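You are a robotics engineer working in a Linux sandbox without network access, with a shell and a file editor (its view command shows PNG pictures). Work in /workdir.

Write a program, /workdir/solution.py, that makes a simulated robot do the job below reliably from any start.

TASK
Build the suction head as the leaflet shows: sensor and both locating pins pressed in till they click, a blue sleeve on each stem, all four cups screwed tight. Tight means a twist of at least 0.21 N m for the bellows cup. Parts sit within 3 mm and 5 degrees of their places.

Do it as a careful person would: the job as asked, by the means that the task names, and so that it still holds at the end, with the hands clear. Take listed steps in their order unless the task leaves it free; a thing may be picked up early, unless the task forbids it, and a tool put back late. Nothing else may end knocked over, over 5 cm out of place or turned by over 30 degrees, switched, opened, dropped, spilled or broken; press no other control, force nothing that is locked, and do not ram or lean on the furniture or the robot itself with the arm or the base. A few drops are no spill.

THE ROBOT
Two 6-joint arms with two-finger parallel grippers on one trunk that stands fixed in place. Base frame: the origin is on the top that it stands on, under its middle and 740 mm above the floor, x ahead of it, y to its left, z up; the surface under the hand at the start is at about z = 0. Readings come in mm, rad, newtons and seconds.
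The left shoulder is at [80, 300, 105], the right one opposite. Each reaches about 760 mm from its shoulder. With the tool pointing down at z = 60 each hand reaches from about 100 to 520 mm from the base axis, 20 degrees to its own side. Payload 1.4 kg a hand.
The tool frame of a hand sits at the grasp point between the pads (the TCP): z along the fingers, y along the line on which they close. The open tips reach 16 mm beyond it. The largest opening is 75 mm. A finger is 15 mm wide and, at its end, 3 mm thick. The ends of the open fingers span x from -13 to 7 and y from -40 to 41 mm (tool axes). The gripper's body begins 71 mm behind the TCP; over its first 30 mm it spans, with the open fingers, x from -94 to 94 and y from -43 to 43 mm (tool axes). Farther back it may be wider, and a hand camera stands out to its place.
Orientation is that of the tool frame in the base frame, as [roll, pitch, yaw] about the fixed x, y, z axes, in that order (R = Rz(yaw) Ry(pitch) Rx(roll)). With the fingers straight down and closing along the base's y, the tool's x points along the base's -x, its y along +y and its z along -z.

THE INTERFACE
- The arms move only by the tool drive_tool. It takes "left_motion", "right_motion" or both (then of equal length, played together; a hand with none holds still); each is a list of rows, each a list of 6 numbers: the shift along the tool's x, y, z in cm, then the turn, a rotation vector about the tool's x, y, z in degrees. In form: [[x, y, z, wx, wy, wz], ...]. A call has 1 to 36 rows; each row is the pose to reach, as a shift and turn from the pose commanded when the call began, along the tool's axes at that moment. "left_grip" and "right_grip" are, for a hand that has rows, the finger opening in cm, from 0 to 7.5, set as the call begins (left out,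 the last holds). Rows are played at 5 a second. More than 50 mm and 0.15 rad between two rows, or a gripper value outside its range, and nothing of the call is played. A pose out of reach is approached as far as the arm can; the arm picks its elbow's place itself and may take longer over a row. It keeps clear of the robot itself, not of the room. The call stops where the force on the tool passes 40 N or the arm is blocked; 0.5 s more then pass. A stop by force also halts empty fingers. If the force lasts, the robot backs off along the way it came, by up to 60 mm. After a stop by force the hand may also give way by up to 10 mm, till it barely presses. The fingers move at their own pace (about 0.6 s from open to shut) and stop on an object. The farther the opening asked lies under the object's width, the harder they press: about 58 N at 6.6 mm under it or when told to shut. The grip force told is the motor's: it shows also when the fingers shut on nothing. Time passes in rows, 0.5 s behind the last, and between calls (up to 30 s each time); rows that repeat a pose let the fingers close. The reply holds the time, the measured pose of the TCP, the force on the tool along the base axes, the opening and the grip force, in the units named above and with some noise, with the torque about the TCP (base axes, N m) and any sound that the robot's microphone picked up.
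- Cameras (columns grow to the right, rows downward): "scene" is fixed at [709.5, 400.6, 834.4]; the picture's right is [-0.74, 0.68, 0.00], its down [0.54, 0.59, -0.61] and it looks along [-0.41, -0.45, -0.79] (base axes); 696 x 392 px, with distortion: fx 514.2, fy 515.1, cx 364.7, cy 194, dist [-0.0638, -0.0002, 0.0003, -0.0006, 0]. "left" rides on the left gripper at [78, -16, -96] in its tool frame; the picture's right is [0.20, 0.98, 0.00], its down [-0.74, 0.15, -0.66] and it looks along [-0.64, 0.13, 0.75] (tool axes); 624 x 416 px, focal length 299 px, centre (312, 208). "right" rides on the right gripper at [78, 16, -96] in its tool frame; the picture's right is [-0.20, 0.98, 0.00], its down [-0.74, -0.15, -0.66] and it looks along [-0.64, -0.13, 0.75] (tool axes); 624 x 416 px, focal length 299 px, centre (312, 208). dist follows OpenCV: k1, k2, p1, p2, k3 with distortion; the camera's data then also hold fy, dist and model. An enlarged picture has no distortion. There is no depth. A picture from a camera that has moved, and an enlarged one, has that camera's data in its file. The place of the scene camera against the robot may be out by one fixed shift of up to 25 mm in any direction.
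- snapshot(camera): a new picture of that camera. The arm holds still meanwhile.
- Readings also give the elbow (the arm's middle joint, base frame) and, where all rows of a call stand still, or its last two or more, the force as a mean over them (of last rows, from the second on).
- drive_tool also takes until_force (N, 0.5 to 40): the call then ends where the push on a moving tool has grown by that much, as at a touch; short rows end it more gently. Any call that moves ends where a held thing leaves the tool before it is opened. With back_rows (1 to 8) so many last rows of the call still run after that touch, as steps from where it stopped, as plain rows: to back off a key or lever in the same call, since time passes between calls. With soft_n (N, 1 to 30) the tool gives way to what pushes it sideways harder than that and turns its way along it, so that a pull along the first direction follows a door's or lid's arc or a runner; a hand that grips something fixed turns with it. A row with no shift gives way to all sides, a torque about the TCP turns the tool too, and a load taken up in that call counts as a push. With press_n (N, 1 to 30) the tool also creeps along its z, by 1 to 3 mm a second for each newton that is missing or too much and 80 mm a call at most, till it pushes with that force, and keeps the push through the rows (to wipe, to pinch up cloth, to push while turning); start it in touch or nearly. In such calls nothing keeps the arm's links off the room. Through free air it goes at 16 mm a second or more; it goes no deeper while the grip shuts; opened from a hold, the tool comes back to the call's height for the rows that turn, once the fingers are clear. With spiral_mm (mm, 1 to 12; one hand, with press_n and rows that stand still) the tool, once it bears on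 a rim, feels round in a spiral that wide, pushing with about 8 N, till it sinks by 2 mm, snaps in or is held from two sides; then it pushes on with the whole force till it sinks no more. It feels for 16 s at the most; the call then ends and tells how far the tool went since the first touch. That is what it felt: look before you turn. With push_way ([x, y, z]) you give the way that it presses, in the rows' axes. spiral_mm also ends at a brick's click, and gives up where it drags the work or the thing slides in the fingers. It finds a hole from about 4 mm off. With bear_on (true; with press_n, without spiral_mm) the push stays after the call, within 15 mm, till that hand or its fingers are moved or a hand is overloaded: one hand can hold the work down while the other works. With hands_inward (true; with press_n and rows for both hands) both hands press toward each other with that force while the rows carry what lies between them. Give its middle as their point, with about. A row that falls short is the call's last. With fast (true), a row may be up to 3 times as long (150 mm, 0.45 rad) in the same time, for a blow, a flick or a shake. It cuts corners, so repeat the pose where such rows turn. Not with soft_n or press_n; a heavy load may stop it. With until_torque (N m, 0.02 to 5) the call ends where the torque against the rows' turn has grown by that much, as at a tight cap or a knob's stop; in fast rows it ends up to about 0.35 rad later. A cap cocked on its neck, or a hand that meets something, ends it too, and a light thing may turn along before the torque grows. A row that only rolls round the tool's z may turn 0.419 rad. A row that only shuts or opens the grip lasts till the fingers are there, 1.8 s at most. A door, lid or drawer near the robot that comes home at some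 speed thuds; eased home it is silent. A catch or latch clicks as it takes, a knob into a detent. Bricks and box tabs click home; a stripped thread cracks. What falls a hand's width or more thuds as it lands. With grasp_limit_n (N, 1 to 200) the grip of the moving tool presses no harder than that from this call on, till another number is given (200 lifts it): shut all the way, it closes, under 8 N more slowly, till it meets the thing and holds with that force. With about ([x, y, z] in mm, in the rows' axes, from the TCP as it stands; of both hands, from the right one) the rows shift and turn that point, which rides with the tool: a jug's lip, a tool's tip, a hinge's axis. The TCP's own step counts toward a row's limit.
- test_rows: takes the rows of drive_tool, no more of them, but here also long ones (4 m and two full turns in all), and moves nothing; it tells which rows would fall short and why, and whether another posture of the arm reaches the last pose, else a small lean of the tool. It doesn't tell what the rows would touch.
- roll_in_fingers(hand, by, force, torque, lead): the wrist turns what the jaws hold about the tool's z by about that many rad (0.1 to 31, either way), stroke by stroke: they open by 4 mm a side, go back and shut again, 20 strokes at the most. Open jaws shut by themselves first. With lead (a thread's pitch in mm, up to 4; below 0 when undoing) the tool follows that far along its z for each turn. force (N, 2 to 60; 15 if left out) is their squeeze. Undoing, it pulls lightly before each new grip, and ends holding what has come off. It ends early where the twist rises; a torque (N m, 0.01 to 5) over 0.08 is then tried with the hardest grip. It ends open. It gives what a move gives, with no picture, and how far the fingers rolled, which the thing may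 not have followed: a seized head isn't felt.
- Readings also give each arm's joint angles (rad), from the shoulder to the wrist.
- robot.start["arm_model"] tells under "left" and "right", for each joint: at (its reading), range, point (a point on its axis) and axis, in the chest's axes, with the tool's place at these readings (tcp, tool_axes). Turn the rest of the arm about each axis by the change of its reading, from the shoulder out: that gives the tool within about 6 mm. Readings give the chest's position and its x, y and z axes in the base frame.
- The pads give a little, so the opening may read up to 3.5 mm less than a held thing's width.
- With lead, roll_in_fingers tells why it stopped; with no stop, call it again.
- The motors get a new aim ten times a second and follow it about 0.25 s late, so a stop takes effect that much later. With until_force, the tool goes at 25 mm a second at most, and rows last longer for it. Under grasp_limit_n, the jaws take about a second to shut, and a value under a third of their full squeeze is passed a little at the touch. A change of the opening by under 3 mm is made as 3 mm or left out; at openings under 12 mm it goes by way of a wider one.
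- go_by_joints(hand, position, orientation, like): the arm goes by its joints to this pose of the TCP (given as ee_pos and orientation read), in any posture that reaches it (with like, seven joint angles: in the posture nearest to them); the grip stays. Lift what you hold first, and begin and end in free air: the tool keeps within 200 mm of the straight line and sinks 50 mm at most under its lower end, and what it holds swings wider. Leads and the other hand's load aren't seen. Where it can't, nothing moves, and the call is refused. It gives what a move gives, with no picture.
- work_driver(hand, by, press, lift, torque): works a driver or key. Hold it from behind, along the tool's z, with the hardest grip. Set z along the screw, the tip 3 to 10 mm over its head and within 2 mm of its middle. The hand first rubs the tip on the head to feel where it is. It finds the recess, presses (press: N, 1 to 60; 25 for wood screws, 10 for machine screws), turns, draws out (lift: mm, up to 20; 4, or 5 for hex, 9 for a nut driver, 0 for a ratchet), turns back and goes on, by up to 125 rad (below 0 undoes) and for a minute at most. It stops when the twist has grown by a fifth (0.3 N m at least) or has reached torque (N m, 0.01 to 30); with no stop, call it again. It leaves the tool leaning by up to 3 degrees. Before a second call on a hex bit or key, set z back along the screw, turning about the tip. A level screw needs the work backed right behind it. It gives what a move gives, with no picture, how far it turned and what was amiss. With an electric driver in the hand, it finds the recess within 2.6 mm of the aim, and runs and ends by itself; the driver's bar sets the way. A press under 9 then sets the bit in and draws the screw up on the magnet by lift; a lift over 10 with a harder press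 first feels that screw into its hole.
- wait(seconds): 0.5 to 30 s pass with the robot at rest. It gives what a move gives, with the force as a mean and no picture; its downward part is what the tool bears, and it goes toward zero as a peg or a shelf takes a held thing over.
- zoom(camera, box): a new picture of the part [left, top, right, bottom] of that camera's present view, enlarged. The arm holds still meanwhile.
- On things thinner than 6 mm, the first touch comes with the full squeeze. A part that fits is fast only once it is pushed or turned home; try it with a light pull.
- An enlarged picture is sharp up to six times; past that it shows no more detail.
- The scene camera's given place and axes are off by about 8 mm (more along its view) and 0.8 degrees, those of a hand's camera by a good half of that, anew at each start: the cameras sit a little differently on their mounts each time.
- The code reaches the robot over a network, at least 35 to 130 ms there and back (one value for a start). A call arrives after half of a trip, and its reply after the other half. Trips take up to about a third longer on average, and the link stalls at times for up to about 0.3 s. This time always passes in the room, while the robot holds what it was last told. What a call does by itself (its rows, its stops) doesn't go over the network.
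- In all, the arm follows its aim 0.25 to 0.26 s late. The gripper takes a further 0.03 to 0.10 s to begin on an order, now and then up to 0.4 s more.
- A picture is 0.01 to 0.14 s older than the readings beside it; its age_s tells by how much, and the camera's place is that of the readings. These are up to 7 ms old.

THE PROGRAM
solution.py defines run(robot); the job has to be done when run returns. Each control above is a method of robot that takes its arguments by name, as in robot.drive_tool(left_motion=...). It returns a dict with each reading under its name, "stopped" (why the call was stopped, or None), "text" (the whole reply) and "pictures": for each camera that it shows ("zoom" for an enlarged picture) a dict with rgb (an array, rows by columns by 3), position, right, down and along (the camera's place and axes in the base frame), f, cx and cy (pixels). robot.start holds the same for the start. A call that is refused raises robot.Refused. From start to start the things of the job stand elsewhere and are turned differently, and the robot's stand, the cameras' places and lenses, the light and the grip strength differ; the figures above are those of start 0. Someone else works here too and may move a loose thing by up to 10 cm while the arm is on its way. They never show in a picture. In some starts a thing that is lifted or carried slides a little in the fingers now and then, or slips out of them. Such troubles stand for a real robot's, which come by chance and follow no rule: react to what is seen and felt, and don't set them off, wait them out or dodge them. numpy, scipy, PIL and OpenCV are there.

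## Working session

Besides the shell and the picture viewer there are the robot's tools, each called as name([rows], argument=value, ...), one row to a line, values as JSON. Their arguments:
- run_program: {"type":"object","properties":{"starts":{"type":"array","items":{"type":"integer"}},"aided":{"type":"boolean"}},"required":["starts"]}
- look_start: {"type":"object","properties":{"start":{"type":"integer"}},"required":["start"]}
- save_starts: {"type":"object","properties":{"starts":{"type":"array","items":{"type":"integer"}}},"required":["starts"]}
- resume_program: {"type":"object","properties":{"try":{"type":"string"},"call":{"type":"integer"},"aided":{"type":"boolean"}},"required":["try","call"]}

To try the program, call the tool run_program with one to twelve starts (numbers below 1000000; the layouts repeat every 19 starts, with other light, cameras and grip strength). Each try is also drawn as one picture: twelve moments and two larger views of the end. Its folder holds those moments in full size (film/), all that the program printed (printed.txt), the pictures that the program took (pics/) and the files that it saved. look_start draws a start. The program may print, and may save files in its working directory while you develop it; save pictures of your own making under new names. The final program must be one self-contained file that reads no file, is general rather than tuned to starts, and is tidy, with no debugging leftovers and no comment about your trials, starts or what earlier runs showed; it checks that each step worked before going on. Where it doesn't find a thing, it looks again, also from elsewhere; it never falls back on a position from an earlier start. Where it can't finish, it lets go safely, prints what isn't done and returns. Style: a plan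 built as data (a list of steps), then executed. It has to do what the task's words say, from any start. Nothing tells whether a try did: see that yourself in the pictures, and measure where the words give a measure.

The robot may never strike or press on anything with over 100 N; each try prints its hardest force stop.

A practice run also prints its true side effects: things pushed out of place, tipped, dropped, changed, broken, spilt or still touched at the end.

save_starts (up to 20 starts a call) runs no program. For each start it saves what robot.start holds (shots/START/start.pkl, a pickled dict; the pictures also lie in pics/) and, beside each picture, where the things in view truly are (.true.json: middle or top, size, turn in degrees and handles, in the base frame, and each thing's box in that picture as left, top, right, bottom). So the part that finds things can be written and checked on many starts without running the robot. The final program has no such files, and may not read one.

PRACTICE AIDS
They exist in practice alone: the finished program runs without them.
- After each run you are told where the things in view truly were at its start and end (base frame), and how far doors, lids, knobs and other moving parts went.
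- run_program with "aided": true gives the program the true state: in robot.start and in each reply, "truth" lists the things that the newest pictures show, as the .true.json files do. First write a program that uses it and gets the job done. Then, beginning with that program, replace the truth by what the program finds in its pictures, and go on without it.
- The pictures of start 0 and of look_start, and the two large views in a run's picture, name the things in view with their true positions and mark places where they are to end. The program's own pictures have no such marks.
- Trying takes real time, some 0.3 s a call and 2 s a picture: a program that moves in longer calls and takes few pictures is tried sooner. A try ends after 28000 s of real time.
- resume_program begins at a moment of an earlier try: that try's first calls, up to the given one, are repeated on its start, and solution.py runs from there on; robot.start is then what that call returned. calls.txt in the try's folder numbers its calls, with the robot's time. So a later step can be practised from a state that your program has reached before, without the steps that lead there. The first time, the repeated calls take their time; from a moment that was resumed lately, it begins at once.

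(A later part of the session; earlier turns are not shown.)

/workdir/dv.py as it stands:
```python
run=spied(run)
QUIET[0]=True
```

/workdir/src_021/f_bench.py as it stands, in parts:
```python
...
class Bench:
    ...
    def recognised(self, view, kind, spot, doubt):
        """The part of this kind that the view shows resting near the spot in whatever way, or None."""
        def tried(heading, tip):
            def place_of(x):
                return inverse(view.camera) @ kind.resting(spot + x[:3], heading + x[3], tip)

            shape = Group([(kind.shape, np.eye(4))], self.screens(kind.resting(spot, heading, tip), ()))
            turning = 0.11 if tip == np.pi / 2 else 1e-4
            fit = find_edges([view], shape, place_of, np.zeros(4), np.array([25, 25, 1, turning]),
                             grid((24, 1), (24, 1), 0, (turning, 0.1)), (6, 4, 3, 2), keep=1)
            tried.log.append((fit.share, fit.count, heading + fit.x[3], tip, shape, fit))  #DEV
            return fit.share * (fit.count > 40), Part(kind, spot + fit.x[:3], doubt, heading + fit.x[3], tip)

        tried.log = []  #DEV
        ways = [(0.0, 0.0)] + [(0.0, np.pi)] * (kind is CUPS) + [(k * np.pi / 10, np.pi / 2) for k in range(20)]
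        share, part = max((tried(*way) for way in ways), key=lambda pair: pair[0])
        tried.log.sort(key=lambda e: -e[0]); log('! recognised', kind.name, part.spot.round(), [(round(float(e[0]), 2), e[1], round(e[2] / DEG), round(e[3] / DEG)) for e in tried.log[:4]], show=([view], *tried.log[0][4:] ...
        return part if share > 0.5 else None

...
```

```bash
cd /workdir && cat src/j_fit.py src/k_run.py
```

```text
# ---------------------------------------------------------------- fitting parts

PITCH = 1.25
TWIST = 0.47
ATTEMPTS = 10


class Job(Handling):
    """The steps of the work."""

    def seat_of(self, step, height=0.0, plate=None):
        """The pose of a part whose foot is on the step's seat, so high over the plate."""
        return (self.bench.plate if plate is None else plate) @ pose((*step.seat, height))

    def measure_at_seat(self, arm, step):
        """The pose of the seat's mouth; what the hand holds is measured afresh in the same pictures."""
        points = apply(self.seat_of(step), patch(10, 10, 0, 20))
        views = self.hand_views(arm, np.vstack([points, apply(arm.tool @ arm.grip, step.kind.shape.hull())]))
        if arm.held and not self.sight_grip(arm, views):
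            raise Setback(f"the {step.kind.name} is not made out in the fingers")
        return self.seat_of(step, step.kind.mouth, self.sight_plate(arm, views))

    def height_on_seat(self, arm, step, expected):
        """How high over the plate the hand camera shows the foot of the step's part, or None."""
        def tried(height):
            place = self.seat_of(step, height, plate)
            shape = Group([(kind.shape, np.eye(4))], self.bench.screens(place, ()))
            fit = find_edges(views[::-1], shape, lambda x: inverse(views[0].camera) @ place @ pose(x), np.zeros(3),
                             np.array([0.5, 0.5, 3]), grid(0, 0, (2.5, 0.5)), (3, 2, 1.5), keep=1)
            log('  on seat', height, fit.x, fit.share, fit.count, show=(views, shape, fit) if height == expected else None)  #DEV
            return fit.share * (fit.count > 30), height + fit.x[2]

        kind = step.kind
        views = self.hand_views(arm, np.vstack([apply(self.seat_of(step, height), kind.shape.hull())
                                                for height in (kind.home, kind.mouth)]))
        plate = self.sight_plate(arm, views)
        share, height = tried(expected)
        if share < 0.7:
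            share, height = max(tried(height) for height in np.arange(kind.home, kind.mouth + 1, 4))
        return height if share > 0.5 else None

    def inspect(self, step):
        """Looks whether the step's part is on its seat, from elsewhere too if need be; returns its height or None."""
        arm, built = self.busy, self.bench.built
        for posture in [None] + self.plate_postures(arm, 4):
            if posture is not None:
                self.go(arm, posture, OPEN)
            expected = built.pop(step.key)
            height = self.height_on_seat(arm, step, expected)
            built[step.key] = expected if height is None else max(height, step.kind.home)
            if height is not None:
                return height
        del built[step.key]
        self.look_for_fallen(step.kind)
        return None

    def check(self, step):
        height = self.inspect(step)
        log('checked', step.kind.name, height and height - step.kind.home)  #DEV
        if height is None or height > step.kind.home + 2:
            raise Setback(f"the {step.kind.name} is not home on its seat")
        self.bench.built[step.key] = step.kind.home

    def line_up(self, arm, step, offset):
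        """Brings the held part to just over its seat, offset along the heading; returns the seat's mouth."""
        cost, heading, _ = self.best_heading(arm, step, arm.grip)
        if cost == np.inf:
            raise Setback(f"the {step.kind.name} cannot be fitted as it is held")
        self.go(arm, self.seat_path(arm, step, arm.grip, heading)[-1])
        for attempt in range(6):
            mouth = shifted(self.measure_at_seat(arm, step), turn("z", heading)[:, 0] * offset)
            foot = inverse(mouth) @ arm.tool @ arm.grip
            log('  foot', foot[:3, 3], foot[:2, 2] / DEG)  #DEV
            if 0 < foot[2, 3] < HOVER + 3 and norm(foot[:2, 3]) < 0.4 + 0.12 * attempt and norm(foot[:2, 2]) < 1.2 * DEG:
                break
            arm.ease_onto(self.tool_at(arm, mouth, heading, -HOVER))
        return mouth

    def tool_at(self, arm, mouth, heading, depth):
        """The tool's pose when it holds a part at this heading and so deep in the seat."""
        return mouth @ flat_pose(0, 0, heading - bearing(mouth[:, 0]), -depth) @ inverse(arm.grip)

    def feel_in(self, arm, mouth):
        """Lowers the part, and draws it about if it stands on the seat's rim; tells whether it went in."""
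        self.lower(arm, mouth, 5.0, force=1.0)
        inward = bearing((mouth - arm.tool @ arm.grip)[:3, 3])
        for angle in inward + np.array([0, 120, -120]) * DEG:
            if self.depth(arm, mouth) < 2.3:
                aside = (mouth - arm.tool @ arm.grip)[:3, 3] * (1, 1, 0) + 1.2 * turn("z", angle)[:, 0]
                self.lower(arm, mouth, 5.0, aside=aside)
        if 1.4 < self.depth(arm, mouth) < 3:
            self.lower(arm, mouth, 8.0, force=1.0)
        return self.depth(arm, mouth) >= 3

    def enter(self, step):
        """Fetches a part and lowers it until its foot is in the seat; returns the arm and the seat's mouth."""
        arm = self.fetch(step)
        for offset in (0, 0, 1.2, -1.2, 0, 2.4, -2.4):
            mouth = self.line_up(arm, step, offset)
            arm.heard = ""
            if self.feel_in(arm, mouth):
                return arm, mouth
            log('! missed', step.kind.name)  #DEV
            self.withdraw(arm, mouth)
        raise Setback(f"the {step.kind.name} does not enter its seat")

    def come_round(self, step):
        """Lowers open fingers round the part on the step's seat.

        Returns the arm, the seat's mouth, the hand's heading and how far the hand can turn from it.
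        """
        kind = step.kind
        ways = [(self.best_heading(arm, step, grip_for(kind, lean), 4), arm, lean) for arm in self.arms for lean in LEANS]
        (cost, heading, span), arm, lean = min(ways, key=lambda w: w[0][0] + 10 * abs(w[2]) + 4 * (not w[1].sightings))
        if cost == np.inf:
            raise Setback(f"no hand can get round the {kind.name} on its seat")
        self.calibrate(arm)
        arm.grip, arm.heard = grip_for(kind, lean), ""
        self.go(arm, self.seat_path(arm, step, arm.grip, heading)[-1], kind.width + PLAY)
        mouth = self.measure_at_seat(arm, step)
        arm.ease_onto(self.tool_at(arm, mouth, heading, -HOVER - 6))
        arm.ease_onto(self.tool_at(arm, mouth, heading, kind.mouth - self.bench.built[step.key]))
        return arm, mouth, heading, span

    def grip_on_seat(self, arm, step):
        arm.set_fingers(0)
        if not arm.holds(step.kind):
            raise Setback(f"the fingers did not close on the {step.kind.name}")

    def hold_in_seat(self, step):
        """Gets a part into its seat, or takes hold of the one that is there; returns the arm and the seat's mouth."""
        if step.key not in self.bench.built:
            return self.enter(step)
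        arm, mouth, _, _ = self.come_round(step)
        self.grip_on_seat(arm, step)
        return arm, mouth

    def withdraw(self, arm, mouth):
        self.lower(arm, mouth, -8.0)
        arm.relax()

    def leave(self, arm, step, mouth):
        """Lets go of the part on its seat and lifts the fingers off it."""
        kind = step.kind
        self.bench.built[step.key] = np.clip(kind.mouth - self.depth(arm, mouth), kind.home, kind.mouth)
        self.let_go(arm, kind)
        self.rise(arm, kind.shape.height - kind.hold + 12)

    def press_in(self, step):
        """Presses a part into its hole, harder and harder, until it clicks."""
        arm, mouth = self.hold_in_seat(step)
        for force in (2, 6, 10, 15, 20, 25, 30, 35):
            self.lower(arm, mouth, -step.kind.home, force)
            if "snap" in arm.heard or "click" in arm.heard:
                break
        else:
            if arm.held and self.depth(arm, mouth) < -step.kind.home - 1:
                self.withdraw(arm, mouth)
                raise Setback(f"the {step.kind.name} does not click")
        self.leave(arm, step, mouth)
        self.check(step)

    def slide_on(self, step):
        """Slides a sleeve down its stem to the plate."""
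        if self.bench.built.get(step.key, np.inf) > step.kind.home + 2:
            arm, mouth = self.hold_in_seat(step)
            self.lower(arm, mouth, step.kind.mouth - 3)
            for force in (1, 3, 6):
                self.lower(arm, mouth, step.kind.mouth, force)
                if self.depth(arm, mouth) > step.kind.mouth - 1.5:
                    break
            if arm.held and self.depth(arm, mouth) < 6:
                self.withdraw(arm, mouth)
                raise Setback("the sleeve does not go down its stem")
            self.leave(arm, step, mouth)
        self.check(step)

    def screw_on(self, step):
        """Sets a cup on its stem with a first turn, takes it anew and screws it tight."""
        if step.key not in self.bench.built:
            arm, mouth = self.enter(step)
            _, heading, span = self.best_heading(arm, step, arm.grip)
            if span:
                self.stroke(arm, mouth, heading - span)
            self.leave(arm, step, mouth)
        self.tighten(step)
        self.check(step)

    def angle_to(self, arm, heading):
        """How far the hand has to turn inward to get to the heading."""
        return wrapped(bearing((arm.tool @ arm.grip)[:, 0]) - heading - 1.2) + 1.2

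    def stroke(self, arm, mouth, last):
        """Turns the cup in until the hand has the last heading; tells whether the twist rose before that."""
        angle, depth = self.angle_to(arm, last), self.depth(arm, mouth)
        path = [arm.reach(self.tool_at(arm, mouth, last + angle - turned, depth + PITCH * turned / (2 * np.pi)))
                for turned in np.linspace(0, angle, 2 + int(abs(angle) / 0.16))[1:]]
        try:
            arm.follow(path, push=arm.lead_for(arm.grip[:3, 3], -2 * UP), until_torque=0.35)
        except Stop as stop:
            log('  stop', str(stop)[20:60], self.angle_to(arm, last) / DEG, arm.torque)  #DEV
            if "torque" not in str(stop):
                raise
            return True
        log('  stroke', angle / DEG, (inverse(mouth) @ arm.tool @ arm.grip)[:3, 3], arm.force, arm.torque, arm.width)  #DEV
        return False

    def snug(self, arm, mouth, last, idle):
        """Turns on in small steps; tells whether the twist got to its mark over the idle one."""
        depth, before = self.depth(arm, mouth), 0.0
        for left in np.arange(self.angle_to(arm, last) - 4 * DEG, -4 * DEG, -4 * DEG)[:8]:
            arm.follow([arm.reach(self.tool_at(arm, mouth, last + left, depth))], push=np.zeros(6))
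            twist = arm.torque[2] - idle
            log('  snug', left / DEG, self.angle_to(arm, last) / DEG, twist, arm.force, arm.heard)  #DEV
            if twist > TWIST and before > 0.6 * TWIST:
                return True
            before = twist
        return False

    def tighten(self, step):
        """Screws the cup that stands on its stem home, stroke by stroke, and twists it tight."""
        arm, mouth, first, span = self.come_round(step)
        depth, idle = CUPS.mouth - self.bench.built[step.key], [0.05]
        for count in range(int(6 * 2 * np.pi / span)):
            self.grip_on_seat(arm, step)
            if self.stroke(arm, mouth, first - span):
                if self.snug(arm, mouth, first - span, np.clip(np.median(idle), 0, 0.2)):
                    log('tight', round(np.degrees((count + 1) * span - self.angle_to(arm, first - span))), 'lean', round(lean_of(arm.grip) / DEG), 'idle', np.median(idle))  #DEV
                    return self.leave(arm, step, mouth)
            else:
                idle.append(arm.torque[2])
            turned = span - self.angle_to(arm, first - span)
            depth = min(depth + PITCH * turned / (2 * np.pi), CUPS.mouth - CUPS.home)
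            self.let_go(arm, CUPS)
            arm.follow([arm.reach(self.tool_at(arm, mouth, first - angle, depth))
                        for angle in np.linspace(turned, 0, 12)[1:]])
        raise Setback("the cup does not get tight")

    # -- going on after a setback

    def get_free(self, step):
        """Leaves a part that is in its seat there, opens fingers that carry nothing, and lifts the hand.

        Tells whether a part has been lost on the way.
        """
        arm, lost = self.busy, False
        arm.relax()
        if arm.held:
            foot = (inverse(self.seat_of(step, step.kind.mouth)) @ arm.tool @ arm.grip)[:3, 3]
            lost = arm.is_empty and norm(foot[:2]) > 12
            log('lost' if arm.is_empty else '  held', arm.width, foot, arm.heard)  #DEV
            if lost:
                arm.held = None
            elif arm.is_empty or norm(foot[:2]) < 4 and foot[2] < -2.5:
                self.leave(arm, step, self.seat_of(step, step.kind.mouth))
        if not arm.held and arm.opening == 0:
            self.let_go(arm, step.kind)
        self.rise(arm, 20)
        return lost

    def recover(self, step, attempt):
        """Frees the hand and finds out what has become of the step's part; a stubborn one is taken anew."""
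        if self.busy is None:
            return
        if self.get_free(step):
            self.look_for_fallen(step.kind)
        elif step.key in self.bench.built:
            self.inspect(step)
        elif self.busy.held and attempt % 3 == 0:
            self.set_down(self.busy)

    def carry_out(self, step):
        """Does the step, beginning anew after each setback; the last setback is passed on."""
        for attempt in range(ATTEMPTS):
            try:
                if attempt:
                    self.recover(step, attempt)
                return step.action(self, step)
            except (Setback, self.robot.Refused) as setback:
                log('SETBACK', step.kind and step.kind.name, step.seat, setback)  #DEV
                if attempt == ATTEMPTS - 1:
                    raise

    def finish(self, unfinished=None):
        """Sets down what is still held from an unfinished step and takes the hand out of the way."""
        if self.busy is not None:
            if unfinished:
                self.get_free(unfinished)
            if self.busy.held:
                self.set_down(self.busy)
            self.go(self.busy, self.homes[self.busy], OPEN)

    def prepare(self, step):
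        """Begins with a fresh look at the bench."""
        self.bench, self.scene_fault = Bench(), np.eye(4)
        for arm in self.arms:
            arm.forget_calibration()
        self.get_ready()
        log('plate', self.bench.plate[:3, 3], bearing(self.bench.plate[:, 0]) / DEG, len(self.bench.parts))  #DEV


# ---------------------------------------------------------------- the plan

@dataclass(frozen=True)
class Step:
    """What to do, with which kind of part, and where on the plate."""
    words: str
    action: object
    kind: Kind = None
    seat: tuple = None

    @property
    def key(self):
        return self.kind, self.seat


PLAN = ([Step("find the plate and the parts", Job.prepare),
         Step("press the sensor in", Job.press_in, SENSORS, (0, 0))]
        + [Step(f"press locating pin {n} in", Job.press_in, PINS, seat) for n, seat in enumerate(PIN_PLACES, 1)]
        + [Step(f"slide sleeve {n} on", Job.slide_on, SLEEVES, seat) for n, seat in enumerate(STEM_PLACES, 1)]
        + [Step(f"screw cup {n} tight", Job.screw_on, CUPS, seat) for n, seat in enumerate(STEM_PLACES, 1)])


def run(robot):
    job, undone = Job(robot), list(PLAN)
    try:
        while undone:
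            job.carry_out(undone[0])
            undone.pop(0)
    except (Setback, robot.Refused) as setback:
        print(f"Stopped: {setback}. Not done: {', '.join(step.words for step in undone)}.")
    for _ in range(3):
        try:
            job.finish(*undone[:1])
            break
        except (Setback, robot.Refused) as setback:
            print(f"The hand is not clear yet: {setback}.")
    if not undone:
        print("The suction head is built.")
```

```bash
cd /workdir && sed -i "s/log('! recognised'/log('recognised'/" src/f_bench.py && python build.py dv.py && python -c "import solution" && cp -r src src_024
```

```text
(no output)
```

run_program(starts=[100,101,102,103,104,105,106,107,108,109,110,111])

```text
start 100: the program ran to its end; ended at 1223 s after 627 calls; force stops 0; side effects: none; picture: runs/024_start100/film.png
truly, at the start (base frame, mm): spacer sleeve middle [115.0, -125.0, 11.0], turned -23.0 degrees; spacer sleeve middle [371.0, -52.0, 11.0], turned -48.0 degrees; spacer sleeve middle [320.0, -431.0, 11.0], turned -51.0 degrees; spacer sleeve middle [441.0, -274.0, 11.0], turned -60.0 degrees; bellows cup middle [52.0, -77.0, 19.0], turned -101.0 degrees; bellows cup middle [311.0, 4.0, 19.0], turned -140.0 degrees; bellows cup middle [381.0, -412.0, 19.0], turned -113.0 degrees; bellows cup middle [474.0, -448.0, 19.0], turned -168.0 degrees; locating pin middle [553.0, -276.0, 37.0], turned -149.0 degrees; locating pin middle [609.0, -371.0, 37.0], turned -149.0 degrees; part sensor middle [581.0, -324.0, 36.0], turned -149.0 degrees; leaflet middle [548.0, -19.0, 133.0], turned -44.0 degrees
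truly, at the end (base frame, mm): spacer sleeve middle [285.0, -169.0, 69.0], turned -54.0 degrees; spacer sleeve middle [382.0, -265.0, 69.0], turned -15.0 degrees; spacer sleeve middle [336.0, -119.0, 69.0], turned 109.0 degrees; spacer sleeve middle [433.0, -215.0, 69.0], turned -69.0 degrees; bellows cup middle [433.0, -215.0, 98.0], turned -7.0 degrees; bellows cup middle [382.0, -266.0, 98.0], turned -88.0 degrees; bellows cup middle [286.0, -170.0, 98.0], turned 30.0 degrees; bellows cup middle [337.0, -119.0, 98.0], turned -72.0 degrees; locating pin middle [329.0, -222.0, 75.0], turned -125.0 degrees; locating pin middle [389.0, -162.0, 75.0], turned 164.0 degrees; part sensor middle [359.0, -192.0, 74.0], turned -147.0 degrees; leaflet middle [548.0, -19.0, 133.0], turned -44.0 degrees
The suction head is built.
cpu 70 calls 627

start 101: the program ran to its end; ended at 62 s after 80 calls; force stops 0; side effects: none; picture: runs/024_start101/film.png
truly, at the start (base frame, mm): spacer sleeve middle [273.0, -99.0, 11.0], turned -34.0 degrees; spacer sleeve middle [360.0, -63.0, 11.0], turned -21.0 degrees; spacer sleeve middle [377.0, -381.0, 11.0], turned -45.0 degrees; spacer sleeve middle [445.0, -405.0, 11.0], turned -19.0 degrees; bellows cup middle [231.0, 4.0, 19.0], turned -97.0 degrees; bellows cup middle [70.0, -73.0, 19.0], turned -151.0 degrees; bellows cup middle [463.0, -456.0, 19.0], turned -140.0 degrees; locating pin middle [520.0, -202.0, 37.0], turned -134.0 degrees; locating pin middle [599.0, -279.0, 37.0], turned -134.0 degrees; part sensor middle [559.0, -241.0, 36.0], turned -134.0 degrees; pin holder middle [559.0, -241.0, 10.0], turned -44.0 degrees; leaflet middle [503.0, 33.0, 133.0], turned -47.0 degrees
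truly, at the end (base frame, mm): spacer sleeve middle [273.0, -99.0, 11.0], turned -34.0 degrees; spacer sleeve middle [360.0, -63.0, 11.0], turned -21.0 degrees; spacer sleeve middle [377.0, -381.0, 11.0], turned -45.0 degrees; spacer sleeve middle [445.0, -405.0, 11.0], turned -19.0 degrees; bellows cup middle [231.0, 4.0, 19.0], turned -97.0 degrees; bellows cup middle [70.0, -73.0, 19.0], turned -151.0 degrees; bellows cup middle [463.0, -456.0, 19.0], turned -140.0 degrees; bellows cup middle [525.0, -422.0, 19.0], turned -144.0 degrees; locating pin middle [520.0, -202.0, 37.0], turned -134.0 degrees; locating pin middle [599.0, -279.0, 37.0], turned -134.0 degrees; part sensor middle [559.0, -241.0, 36.0], turned -134.0 degrees; pin holder middle [559.0, -241.0, 10.0], turned -44.0 degrees; leaflet middle [503.0, 33.0, 133.0], turned -47.0 degrees
SETBACK None None the plate and the leaflet are not to be seen
SETBACK None None the plate and the leaflet are not to be seen
SETBACK None None the plate and the leaflet are not to be seen
SETBACK None None the plate and the leaflet are not to be seen
SETBACK None None the plate and the leaflet are not to be seen
SETBACK None None the plate and the leaflet are not to be seen
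SETBACK None None the plate and the leaflet are not to be seen
SETBACK None None the plate and the leaflet are not to be seen
SETBACK None None the plate and the leaflet are not to be seen
SETBACK None None the plate and the leaflet are not to be seen
Stopped: the plate and the leaflet are not to be seen. Not done: find the plate and the parts, press the sensor in, press locating pin 1 in, press locating pin 2 in, slide sleeve 1 on, slide sleeve 2 on, slide sleeve 3 on, slide sleeve 4 on, screw cup 1 tight, screw cup 2 tight, screw cup 3 tight, screw cup 4 tight.
cpu 14 calls 80

start 102: the program ran to its end; ended at 1325 s after 705 calls; force stops 0; side effects: none; picture: runs/024_start102/film.png
truly, at the start (base frame, mm): spacer sleeve middle [201.0, -129.0, 11.0], turned -42.0 degrees; spacer sleeve middle [139.0, -178.0, 11.0], turned -29.0 degrees; spacer sleeve middle [314.0, -334.0, 11.0], turned -45.0 degrees; spacer sleeve middle [456.0, -367.0, 11.0], turned -17.0 degrees; bellows cup middle [211.0, 18.0, 19.0], turned -136.0 degrees; bellows cup middle [91.0, -41.0, 19.0], turned -154.0 degrees; bellows cup middle [367.0, -420.0, 19.0], turned -138.0 degrees; bellows cup middle [517.0, -451.0, 19.0], turned -105.0 degrees; locating pin middle [485.0, -225.0, 37.0], turned -139.0 degrees; locating pin middle [557.0, -308.0, 37.0], turned -139.0 degrees; part sensor middle [521.0, -266.0, 36.0], turned -139.0 degrees; leaflet middle [502.0, 9.0, 133.0], turned -36.0 degrees
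truly, at the end (base frame, mm): spacer sleeve middle [336.0, -118.0, 69.0], turned -90.0 degrees; spacer sleeve middle [382.0, -265.0, 69.0], turned -55.0 degrees; spacer sleeve middle [433.0, -214.0, 69.0], turned -50.0 degrees; spacer sleeve middle [285.0, -170.0, 69.0], turned 34.0 degrees; bellows cup middle [433.0, -215.0, 98.0], turned 154.0 degrees; bellows cup middle [382.0, -266.0, 98.0], turned 97.0 degrees; bellows cup middle [286.0, -170.0, 98.0], turned 12.0 degrees; bellows cup middle [337.0, -119.0, 98.0], turned 137.0 degrees; locating pin middle [329.0, -222.0, 75.0], turned 8.0 degrees; locating pin middle [389.0, -162.0, 75.0], turned 70.0 degrees; part sensor middle [359.0, -192.0, 74.0], turned -1.0 degrees; leaflet middle [502.0, 9.0, 133.0], turned -36.0 degrees
! slid [ 2.25 -0.37 -1.56] [-0.81  1.26] 0.69 0.73 #28
! other grasp -14 heading -109 slant 0 cost 8.41
SETBACK cup (-68, 36) the cup is not as it was
! other grasp -14 heading 47 slant 0 cost 11.62
The suction head is built.
cpu 78 calls 705

start 103: the program ran to its end; ended at 1231 s after 611 calls; force stops 0; side effects: none; picture: runs/024_start103/film.png
truly, at the start (base frame, mm): spacer sleeve middle [251.0, -24.0, 11.0], turned -82.0 degrees; spacer sleeve middle [319.0, -12.0, 11.0], turned -61.0 degrees; spacer sleeve middle [376.0, -442.0, 11.0], turned -26.0 degrees; spacer sleeve middle [398.0, -361.0, 11.0], turned -8.0 degrees; bellows cup middle [127.0, -66.0, 19.0], turned -119.0 degrees; bellows cup middle [158.0, -196.0, 19.0], turned -109.0 degrees; bellows cup middle [425.0, -483.0, 19.0], turned -104.0 degrees; bellows cup middle [570.0, -387.0, 19.0], turned -152.0 degrees; locating pin middle [487.0, -178.0, 37.0], turned -151.0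 degrees; locating pin middle [540.0, -274.0, 37.0], turned -151.0 degrees; part sensor middle [513.0, -226.0, 36.0], turned -151.0 degrees; leaflet middle [560.0, 0.0, 133.0], turned -46.0 degrees
truly, at the end (base frame, mm): spacer sleeve middle [336.0, -119.0, 69.0], turned -106.0 degrees; spacer sleeve middle [382.0, -265.0, 69.0], turned -63.0 degrees; spacer sleeve middle [433.0, -215.0, 69.0], turned -160.0 degrees; spacer sleeve middle [286.0, -169.0, 69.0], turned 43.0 degrees; bellows cup middle [286.0, -170.0, 98.0], turned -67.0 degrees; bellows cup middle [382.0, -266.0, 98.0], turned -101.0 degrees; bellows cup middle [337.0, -119.0, 98.0], turned 53.0 degrees; bellows cup middle [433.0, -215.0, 98.0], turned -79.0 degrees; locating pin middle [330.0, -222.0, 75.0], turned 22.0 degrees; locating pin middle [388.0, -163.0, 75.0], turned 52.0 degrees; part sensor middle [359.0, -192.0, 74.0], turned 116.0 degrees; leaflet middle [560.0, 0.0, 133.0], turned -46.0 degrees
! slid [-1.39 -0.06 -0.42] [ 0.46 -0.06] 0.93 0.94 #75
! slid [-2.42 -0.08 -0.63] [-0.6  -0.07] 0.92 0.93 #97
The suction head is built.
cpu 62 calls 611

start 104: the program ran to its end; ended at 1267 s after 690 calls; force stops 0; side effects: none; picture: runs/024_start104/film.png
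truly, at the start (base frame, mm): spacer sleeve middle [226.0, -154.0, 11.0], turned -63.0 degrees; spacer sleeve middle [322.0, -45.0, 11.0], turned -62.0 degrees; spacer sleeve middle [443.0, -289.0, 11.0], turned -78.0 degrees; spacer sleeve middle [417.0, -380.0, 11.0], turned -83.0 degrees; bellows cup middle [247.0, -29.0, 19.0], turned -117.0 degrees; bellows cup middle [128.0, 9.0, 19.0], turned -170.0 degrees; bellows cup middle [456.0, -435.0, 19.0], turned -163.0 degrees; bellows cup middle [553.0, -417.0, 19.0], turned -129.0 degrees; locating pin middle [509.0, -256.0, 37.0], turned -140.0 degrees; locating pin middle [580.0, -340.0, 37.0], turned -140.0 degrees; part sensor middle [544.0, -298.0, 36.0], turned -140.0 degrees; leaflet middle [586.0, -51.0, 133.0], turned -41.0 degrees
truly, at the end (base frame, mm): spacer sleeve middle [336.0, -118.0, 69.0], turned 179.0 degrees; spacer sleeve middle [285.0, -170.0, 69.0], turned -114.0 degrees; spacer sleeve middle [432.0, -215.0, 69.0], turned -67.0 degrees; bellows cup middle [337.0, -119.0, 98.0], turned -54.0 degrees; bellows cup middle [286.0, -170.0, 98.0], turned -120.0 degrees; bellows cup middle [382.0, -266.0, 98.0], turned -103.0 degrees; bellows cup middle [433.0, -215.0, 98.0], turned -45.0 degrees; locating pin middle [329.0, -222.0, 75.0], turned -150.0 degrees; locating pin middle [389.0, -163.0, 75.0], turned -102.0 degrees; part sensor middle [359.0, -192.0, 74.0], turned -89.0 degrees; leaflet middle [586.0, -51.0, 133.0], turned -41.0 degrees
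The suction head is built.
cpu 69 calls 690

start 105: the program ran to its end; ended at 1270 s after 675 calls; force stops 0; side effects: none; picture: runs/024_start105/film.png
truly, at the start (base frame, mm): spacer sleeve middle [165.0, -223.0, 11.0], turned -25.0 degrees; spacer sleeve middle [251.0, -133.0, 11.0], turned -75.0 degrees; spacer sleeve middle [312.0, -317.0, 11.0], turned -71.0 degrees; spacer sleeve middle [430.0, -352.0, 11.0], turned -41.0 degrees; bellows cup middle [136.0, -69.0, 19.0], turned -113.0 degrees; bellows cup middle [69.0, -83.0, 19.0], turned -149.0 degrees; bellows cup middle [508.0, -450.0, 19.0], turned -113.0 degrees; bellows cup middle [572.0, -415.0, 19.0], turned -135.0 degrees; locating pin middle [509.0, -213.0, 37.0], turned -148.0 degrees; locating pin middle [567.0, -306.0, 37.0], turned -148.0 degrees; part sensor middle [538.0, -259.0, 36.0], turned -148.0 degrees; leaflet middle [535.0, 23.0, 133.0], turned -45.0 degrees
truly, at the end (base frame, mm): spacer sleeve middle [382.0, -265.0, 69.0], turned -23.0 degrees; spacer sleeve middle [432.0, -215.0, 69.0], turned 14.0 degrees; spacer sleeve middle [336.0, -118.0, 69.0], turned 32.0 degrees; spacer sleeve middle [285.0, -170.0, 69.0], turned 21.0 degrees; bellows cup middle [382.0, -266.0, 98.0], turned -158.0 degrees; bellows cup middle [286.0, -170.0, 98.0], turned -57.0 degrees; bellows cup middle [337.0, -119.0, 98.0], turned 129.0 degrees; bellows cup middle [433.0, -215.0, 98.0], turned -54.0 degrees; locating pin middle [330.0, -222.0, 75.0], turned -1.0 degrees; locating pin middle [389.0, -162.0, 75.0], turned -160.0 degrees; part sensor middle [359.0, -192.0, 74.0], turned 111.0 degrees; leaflet middle [535.0, 23.0, 133.0], turned -45.0 degrees
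! slid [0.95 0.06 2.33] [-0.26 -1.86] 0.59 0.61 #12
! other grasp 0 heading 113 slant 0 cost 5.75
! slid [ 1.58 -0.08 -1.54] [-0.26  0.7 ] 0.70 0.76 #39
SETBACK cup (-68, -36) the cup is no longer under the fingers
The suction head is built.
cpu 73 calls 675

start 106: the program ran to its end; ended at 1231 s after 635 calls; force stops 0; side effects: none; picture: runs/024_start106/film.png
truly, at the start (base frame, mm): spacer sleeve middle [149.0, -120.0, 11.0], turned -73.0 degrees; spacer sleeve middle [307.0, -35.0, 11.0], turned -55.0 degrees; spacer sleeve middle [302.0, -394.0, 11.0], turned -73.0 degrees; spacer sleeve middle [342.0, -326.0, 11.0], turned -33.0 degrees; bellows cup middle [49.0, -129.0, 19.0], turned -123.0 degrees; bellows cup middle [114.0, -9.0, 19.0], turned -171.0 degrees; bellows cup middle [359.0, -447.0, 19.0], turned -147.0 degrees; bellows cup middle [530.0, -407.0, 19.0], turned -152.0 degrees; locating pin middle [489.0, -251.0, 37.0], turned -129.0 degrees; locating pin middle [574.0, -320.0, 37.0], turned -129.0 degrees; part sensor middle [531.0, -286.0, 36.0], turned -129.0 degrees; leaflet middle [558.0, -62.0, 133.0], turned -42.0 degrees
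truly, at the end (base frame, mm): spacer sleeve middle [286.0, -169.0, 69.0], turned -95.0 degrees; spacer sleeve middle [382.0, -265.0, 69.0], turned -163.0 degrees; spacer sleeve middle [336.0, -119.0, 69.0], turned -62.0 degrees; spacer sleeve middle [433.0, -214.0, 69.0], turned 0.0 degrees; bellows cup middle [382.0, -266.0, 98.0], turned -140.0 degrees; bellows cup middle [337.0, -119.0, 98.0], turned -102.0 degrees; bellows cup middle [286.0, -170.0, 98.0], turned 6.0 degrees; bellows cup middle [433.0, -215.0, 98.0], turned 25.0 degrees; locating pin middle [330.0, -222.0, 75.0], turned 89.0 degrees; locating pin middle [389.0, -163.0, 75.0], turned -146.0 degrees; part sensor middle [359.0, -192.0, 74.0], turned 1.0 degrees; leaflet middle [558.0, -62.0, 133.0], turned -42.0 degrees
! slid [-0.14 -0.58 -1.89] [0.09 0.39] 0.62 0.63 #12
! slid [-0.6   0.27  0.21] [0.65 0.88] 0.63 0.64 #17
SETBACK locating pin (0, 42) the locating pin is no longer under the fingers
SETBACK locating pin (0, 42) the locating pin is no longer under the fingers
The suction head is built.
cpu 65 calls 635

start 107: the program ran to its end; ended at 1248 s after 638 calls; force stops 0; side effects: none; picture: runs/024_start107/film.png
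truly, at the start (base frame, mm): spacer sleeve middle [148.0, -184.0, 11.0], turned -84.0 degrees; spacer sleeve middle [292.0, -149.0, 11.0], turned -114.0 degrees; spacer sleeve middle [306.0, -356.0, 11.0], turned -84.0 degrees; spacer sleeve middle [351.0, -433.0, 11.0], turned -85.0 degrees; bellows cup middle [169.0, 5.0, 19.0], turned -170.0 degrees; bellows cup middle [372.0, 12.0, 19.0], turned 145.0 degrees; bellows cup middle [169.0, -429.0, 19.0], turned -162.0 degrees; bellows cup middle [259.0, -529.0, 19.0], turned 143.0 degrees; locating pin middle [472.0, -465.0, 37.0], turned 164.0 degrees; locating pin middle [440.0, -571.0, 37.0], turned 164.0 degrees; part sensor middle [456.0, -518.0, 36.0], turned 164.0 degrees; pin holder middle [456.0, -518.0, 10.0], turned -106.0 degrees
truly, at the end (base frame, mm): spacer sleeve middle [404.0, -172.0, 69.0], turned 0.0 degrees; spacer sleeve middle [404.0, -307.0, 69.0], turned 44.0 degrees; spacer sleeve middle [332.0, -308.0, 69.0], turned 26.0 degrees; spacer sleeve middle [332.0, -172.0, 69.0], turned -40.0 degrees; bellows cup middle [332.0, -172.0, 98.0], turned -130.0 degrees; bellows cup middle [404.0, -172.0, 98.0], turned -174.0 degrees; bellows cup middle [404.0, -308.0, 98.0], turned -100.0 degrees; bellows cup middle [332.0, -308.0, 98.0], turned -169.0 degrees; locating pin middle [325.0, -239.0, 75.0], turned 62.0 degrees; locating pin middle [410.0, -240.0, 75.0], turned -172.0 degrees; part sensor middle [368.0, -240.0, 74.0], turned -160.0 degrees; pin holder middle [456.0, -518.0, 10.0], turned -107.0 degrees
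! slid [-3.07 -0.17 -0.09] [0.1  0.39] 0.97 0.98 #97
The suction head is built.
cpu 66 calls 638

start 108: the program ran to its end; ended at 1255 s after 663 calls; force stops 0; side effects: none; picture: runs/024_start108/film.png
truly, at the start (base frame, mm): spacer sleeve middle [201.0, -177.0, 11.0], turned -70.0 degrees; spacer sleeve middle [249.0, -192.0, 11.0], turned -12.0 degrees; spacer sleeve middle [308.0, -381.0, 11.0], turned -26.0 degrees; bellows cup middle [151.0, -199.0, 19.0], turned -117.0 degrees; bellows cup middle [120.0, -88.0, 19.0], turned -133.0 degrees; bellows cup middle [460.0, -494.0, 19.0], turned -172.0 degrees; locating pin middle [581.0, -270.0, 37.0], turned -131.0 degrees; locating pin middle [664.0, -342.0, 37.0], turned -131.0 degrees; part sensor middle [623.0, -306.0, 36.0], turned -131.0 degrees; leaflet middle [433.0, -17.0, 133.0], turned -32.0 degrees
truly, at the end (base frame, mm): spacer sleeve middle [432.0, -215.0, 69.0], turned 4.0 degrees; spacer sleeve middle [286.0, -169.0, 69.0], turned 33.0 degrees; spacer sleeve middle [336.0, -118.0, 69.0], turned 139.0 degrees; bellows cup middle [337.0, -119.0, 98.0], turned -79.0 degrees; bellows cup middle [286.0, -170.0, 98.0], turned -79.0 degrees; bellows cup middle [433.0, -215.0, 98.0], turned -54.0 degrees; locating pin middle [329.0, -222.0, 75.0], turned -91.0 degrees; locating pin middle [389.0, -163.0, 75.0], turned -172.0 degrees; part sensor middle [359.0, -192.0, 74.0], turned -104.0 degrees; leaflet middle [433.0, -17.0, 133.0], turned -32.0 degrees
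SETBACK cup (68, -36) the way to the cup's place is not free
! other grasp 20 heading -17 slant -18 cost 11.22
The suction head is built.
cpu 79 calls 663

start 109: the program ran to its end; ended at 1187 s after 603 calls; force stops 0; side effects: none; picture: runs/024_start109/film.png
truly, at the start (base frame, mm): spacer sleeve middle [263.0, -201.0, 11.0], turned -44.0 degrees; spacer sleeve middle [161.0, -112.0, 11.0], turned -76.0 degrees; spacer sleeve middle [373.0, -405.0, 11.0], turned -69.0 degrees; spacer sleeve middle [435.0, -376.0, 11.0], turned -76.0 degrees; bellows cup middle [84.0, -90.0, 19.0], turned -157.0 degrees; bellows cup middle [252.0, -8.0, 19.0], turned -168.0 degrees; bellows cup middle [361.0, -497.0, 19.0], turned -100.0 degrees; bellows cup middle [456.0, -445.0, 19.0], turned -153.0 degrees; locating pin middle [475.0, -221.0, 37.0], turned -104.0 degrees; locating pin middle [581.0, -248.0, 37.0], turned -104.0 degrees; part sensor middle [528.0, -234.0, 36.0], turned -104.0 degrees; pin holder middle [528.0, -234.0, 10.0], turned -14.0 degrees; leaflet middle [535.0, 19.0, 133.0], turned -43.0 degrees
truly, at the end (base frame, mm): spacer sleeve middle [432.0, -215.0, 69.0], turned -21.0 degrees; spacer sleeve middle [285.0, -170.0, 69.0], turned -96.0 degrees; spacer sleeve middle [381.0, -266.0, 69.0], turned -97.0 degrees; spacer sleeve middle [336.0, -118.0, 69.0], turned -59.0 degrees; bellows cup middle [382.0, -266.0, 98.0], turned 171.0 degrees; bellows cup middle [433.0, -215.0, 98.0], turned -166.0 degrees; bellows cup middle [337.0, -119.0, 98.0], turned 62.0 degrees; bellows cup middle [286.0, -170.0, 98.0], turned -7.0 degrees; locating pin middle [329.0, -222.0, 75.0], turned 165.0 degrees; locating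 pin middle [389.0, -163.0, 75.0], turned -76.0 degrees; part sensor middle [359.0, -192.0, 74.0], turned 32.0 degrees; pin holder middle [528.0, -235.0, 10.0], turned -14.0 degrees; leaflet middle [535.0, 19.0, 133.0], turned -43.0 degrees
! slid [ 1.48 -0.49 -0.8 ] [0.15 0.04] 0.60 0.61 #11
The suction head is built.
cpu 67 calls 603

start 110: the program ran to its end; ended at 1267 s after 647 calls; force stops 0; side effects: none; picture: runs/024_start110/film.png
truly, at the start (base frame, mm): spacer sleeve middle [196.0, -147.0, 11.0], turned -74.0 degrees; spacer sleeve middle [255.0, -95.0, 11.0], turned -18.0 degrees; spacer sleeve middle [473.0, -392.0, 11.0], turned -76.0 degrees; spacer sleeve middle [432.0, -322.0, 11.0], turned -20.0 degrees; bellows cup middle [119.0, -174.0, 19.0], turned -173.0 degrees; bellows cup middle [306.0, -22.0, 19.0], turned -160.0 degrees; bellows cup middle [587.0, -414.0, 19.0], turned -107.0 degrees; bellows cup middle [525.0, -453.0, 19.0], turned -162.0 degrees; locating pin middle [475.0, -232.0, 37.0], turned -104.0 degrees; locating pin middle [582.0, -258.0, 37.0], turned -104.0 degrees; part sensor middle [528.0, -245.0, 36.0], turned -104.0 degrees; leaflet middle [517.0, 34.0, 133.0], turned -44.0 degrees
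truly, at the end (base frame, mm): spacer sleeve middle [336.0, -118.0, 69.0], turned -106.0 degrees; spacer sleeve middle [433.0, -215.0, 69.0], turned 117.0 degrees; spacer sleeve middle [285.0, -169.0, 69.0], turned -24.0 degrees; spacer sleeve middle [382.0, -265.0, 69.0], turned 23.0 degrees; bellows cup middle [286.0, -170.0, 98.0], turned -93.0 degrees; bellows cup middle [337.0, -119.0, 98.0], turned -126.0 degrees; bellows cup middle [433.0, -215.0, 98.0], turned -19.0 degrees; bellows cup middle [382.0, -266.0, 98.0], turned 137.0 degrees; locating pin middle [329.0, -222.0, 75.0], turned -163.0 degrees; locating pin middle [389.0, -162.0, 75.0], turned -74.0 degrees; part sensor middle [359.0, -192.0, 74.0], turned 33.0 degrees; leaflet middle [517.0, 34.0, 133.0], turned -44.0 degrees
! other grasp 0 heading 95 slant 0 cost 6.81
! slid [ 1.93  0.11 -0.75] [-0.15 -0.21] 0.81 0.81 #129
The suction head is built.
cpu 65 calls 647

start 111: the program ran to its end; ended at 1296 s after 672 calls; force stops 0; side effects: none; picture: runs/024_start111/film.png
truly, at the start (base frame, mm): spacer sleeve middle [218.0, -185.0, 11.0], turned -41.0 degrees; spacer sleeve middle [156.0, -136.0, 11.0], turned -82.0 degrees; spacer sleeve middle [329.0, -302.0, 11.0], turned -56.0 degrees; spacer sleeve middle [368.0, -341.0, 11.0], turned -34.0 degrees; bellows cup middle [71.0, -103.0, 19.0], turned -111.0 degrees; bellows cup middle [169.0, 20.0, 19.0], turned -126.0 degrees; bellows cup middle [425.0, -510.0, 19.0], turned -168.0 degrees; bellows cup middle [509.0, -383.0, 19.0], turned -165.0 degrees; locating pin middle [553.0, -318.0, 37.0], turned -132.0 degrees; locating pin middle [635.0, -391.0, 37.0], turned -132.0 degrees; part sensor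 middle [594.0, -354.0, 36.0], turned -132.0 degrees; leaflet middle [456.0, -16.0, 133.0], turned -57.0 degrees
truly, at the end (base frame, mm): spacer sleeve middle [433.0, -215.0, 69.0], turned 111.0 degrees; spacer sleeve middle [285.0, -170.0, 69.0], turned -100.0 degrees; spacer sleeve middle [382.0, -265.0, 69.0], turned 63.0 degrees; spacer sleeve middle [336.0, -118.0, 69.0], turned 60.0 degrees; bellows cup middle [337.0, -119.0, 98.0], turned -32.0 degrees; bellows cup middle [433.0, -215.0, 98.0], turned -130.0 degrees; bellows cup middle [286.0, -170.0, 98.0], turned -14.0 degrees; bellows cup middle [382.0, -266.0, 98.0], turned -30.0 degrees; locating pin middle [330.0, -222.0, 75.0], turned -113.0 degrees; locating pin middle [389.0, -163.0, 75.0], turned 175.0 degrees; part sensor middle [359.0, -192.0, 74.0], turned -91.0 degrees; leaflet middle [456.0, -16.0, 133.0], turned -57.0 degrees
SETBACK cup (68, -36) the cup is no longer under the fingers
The suction head is built.
cpu 71 calls 672
```

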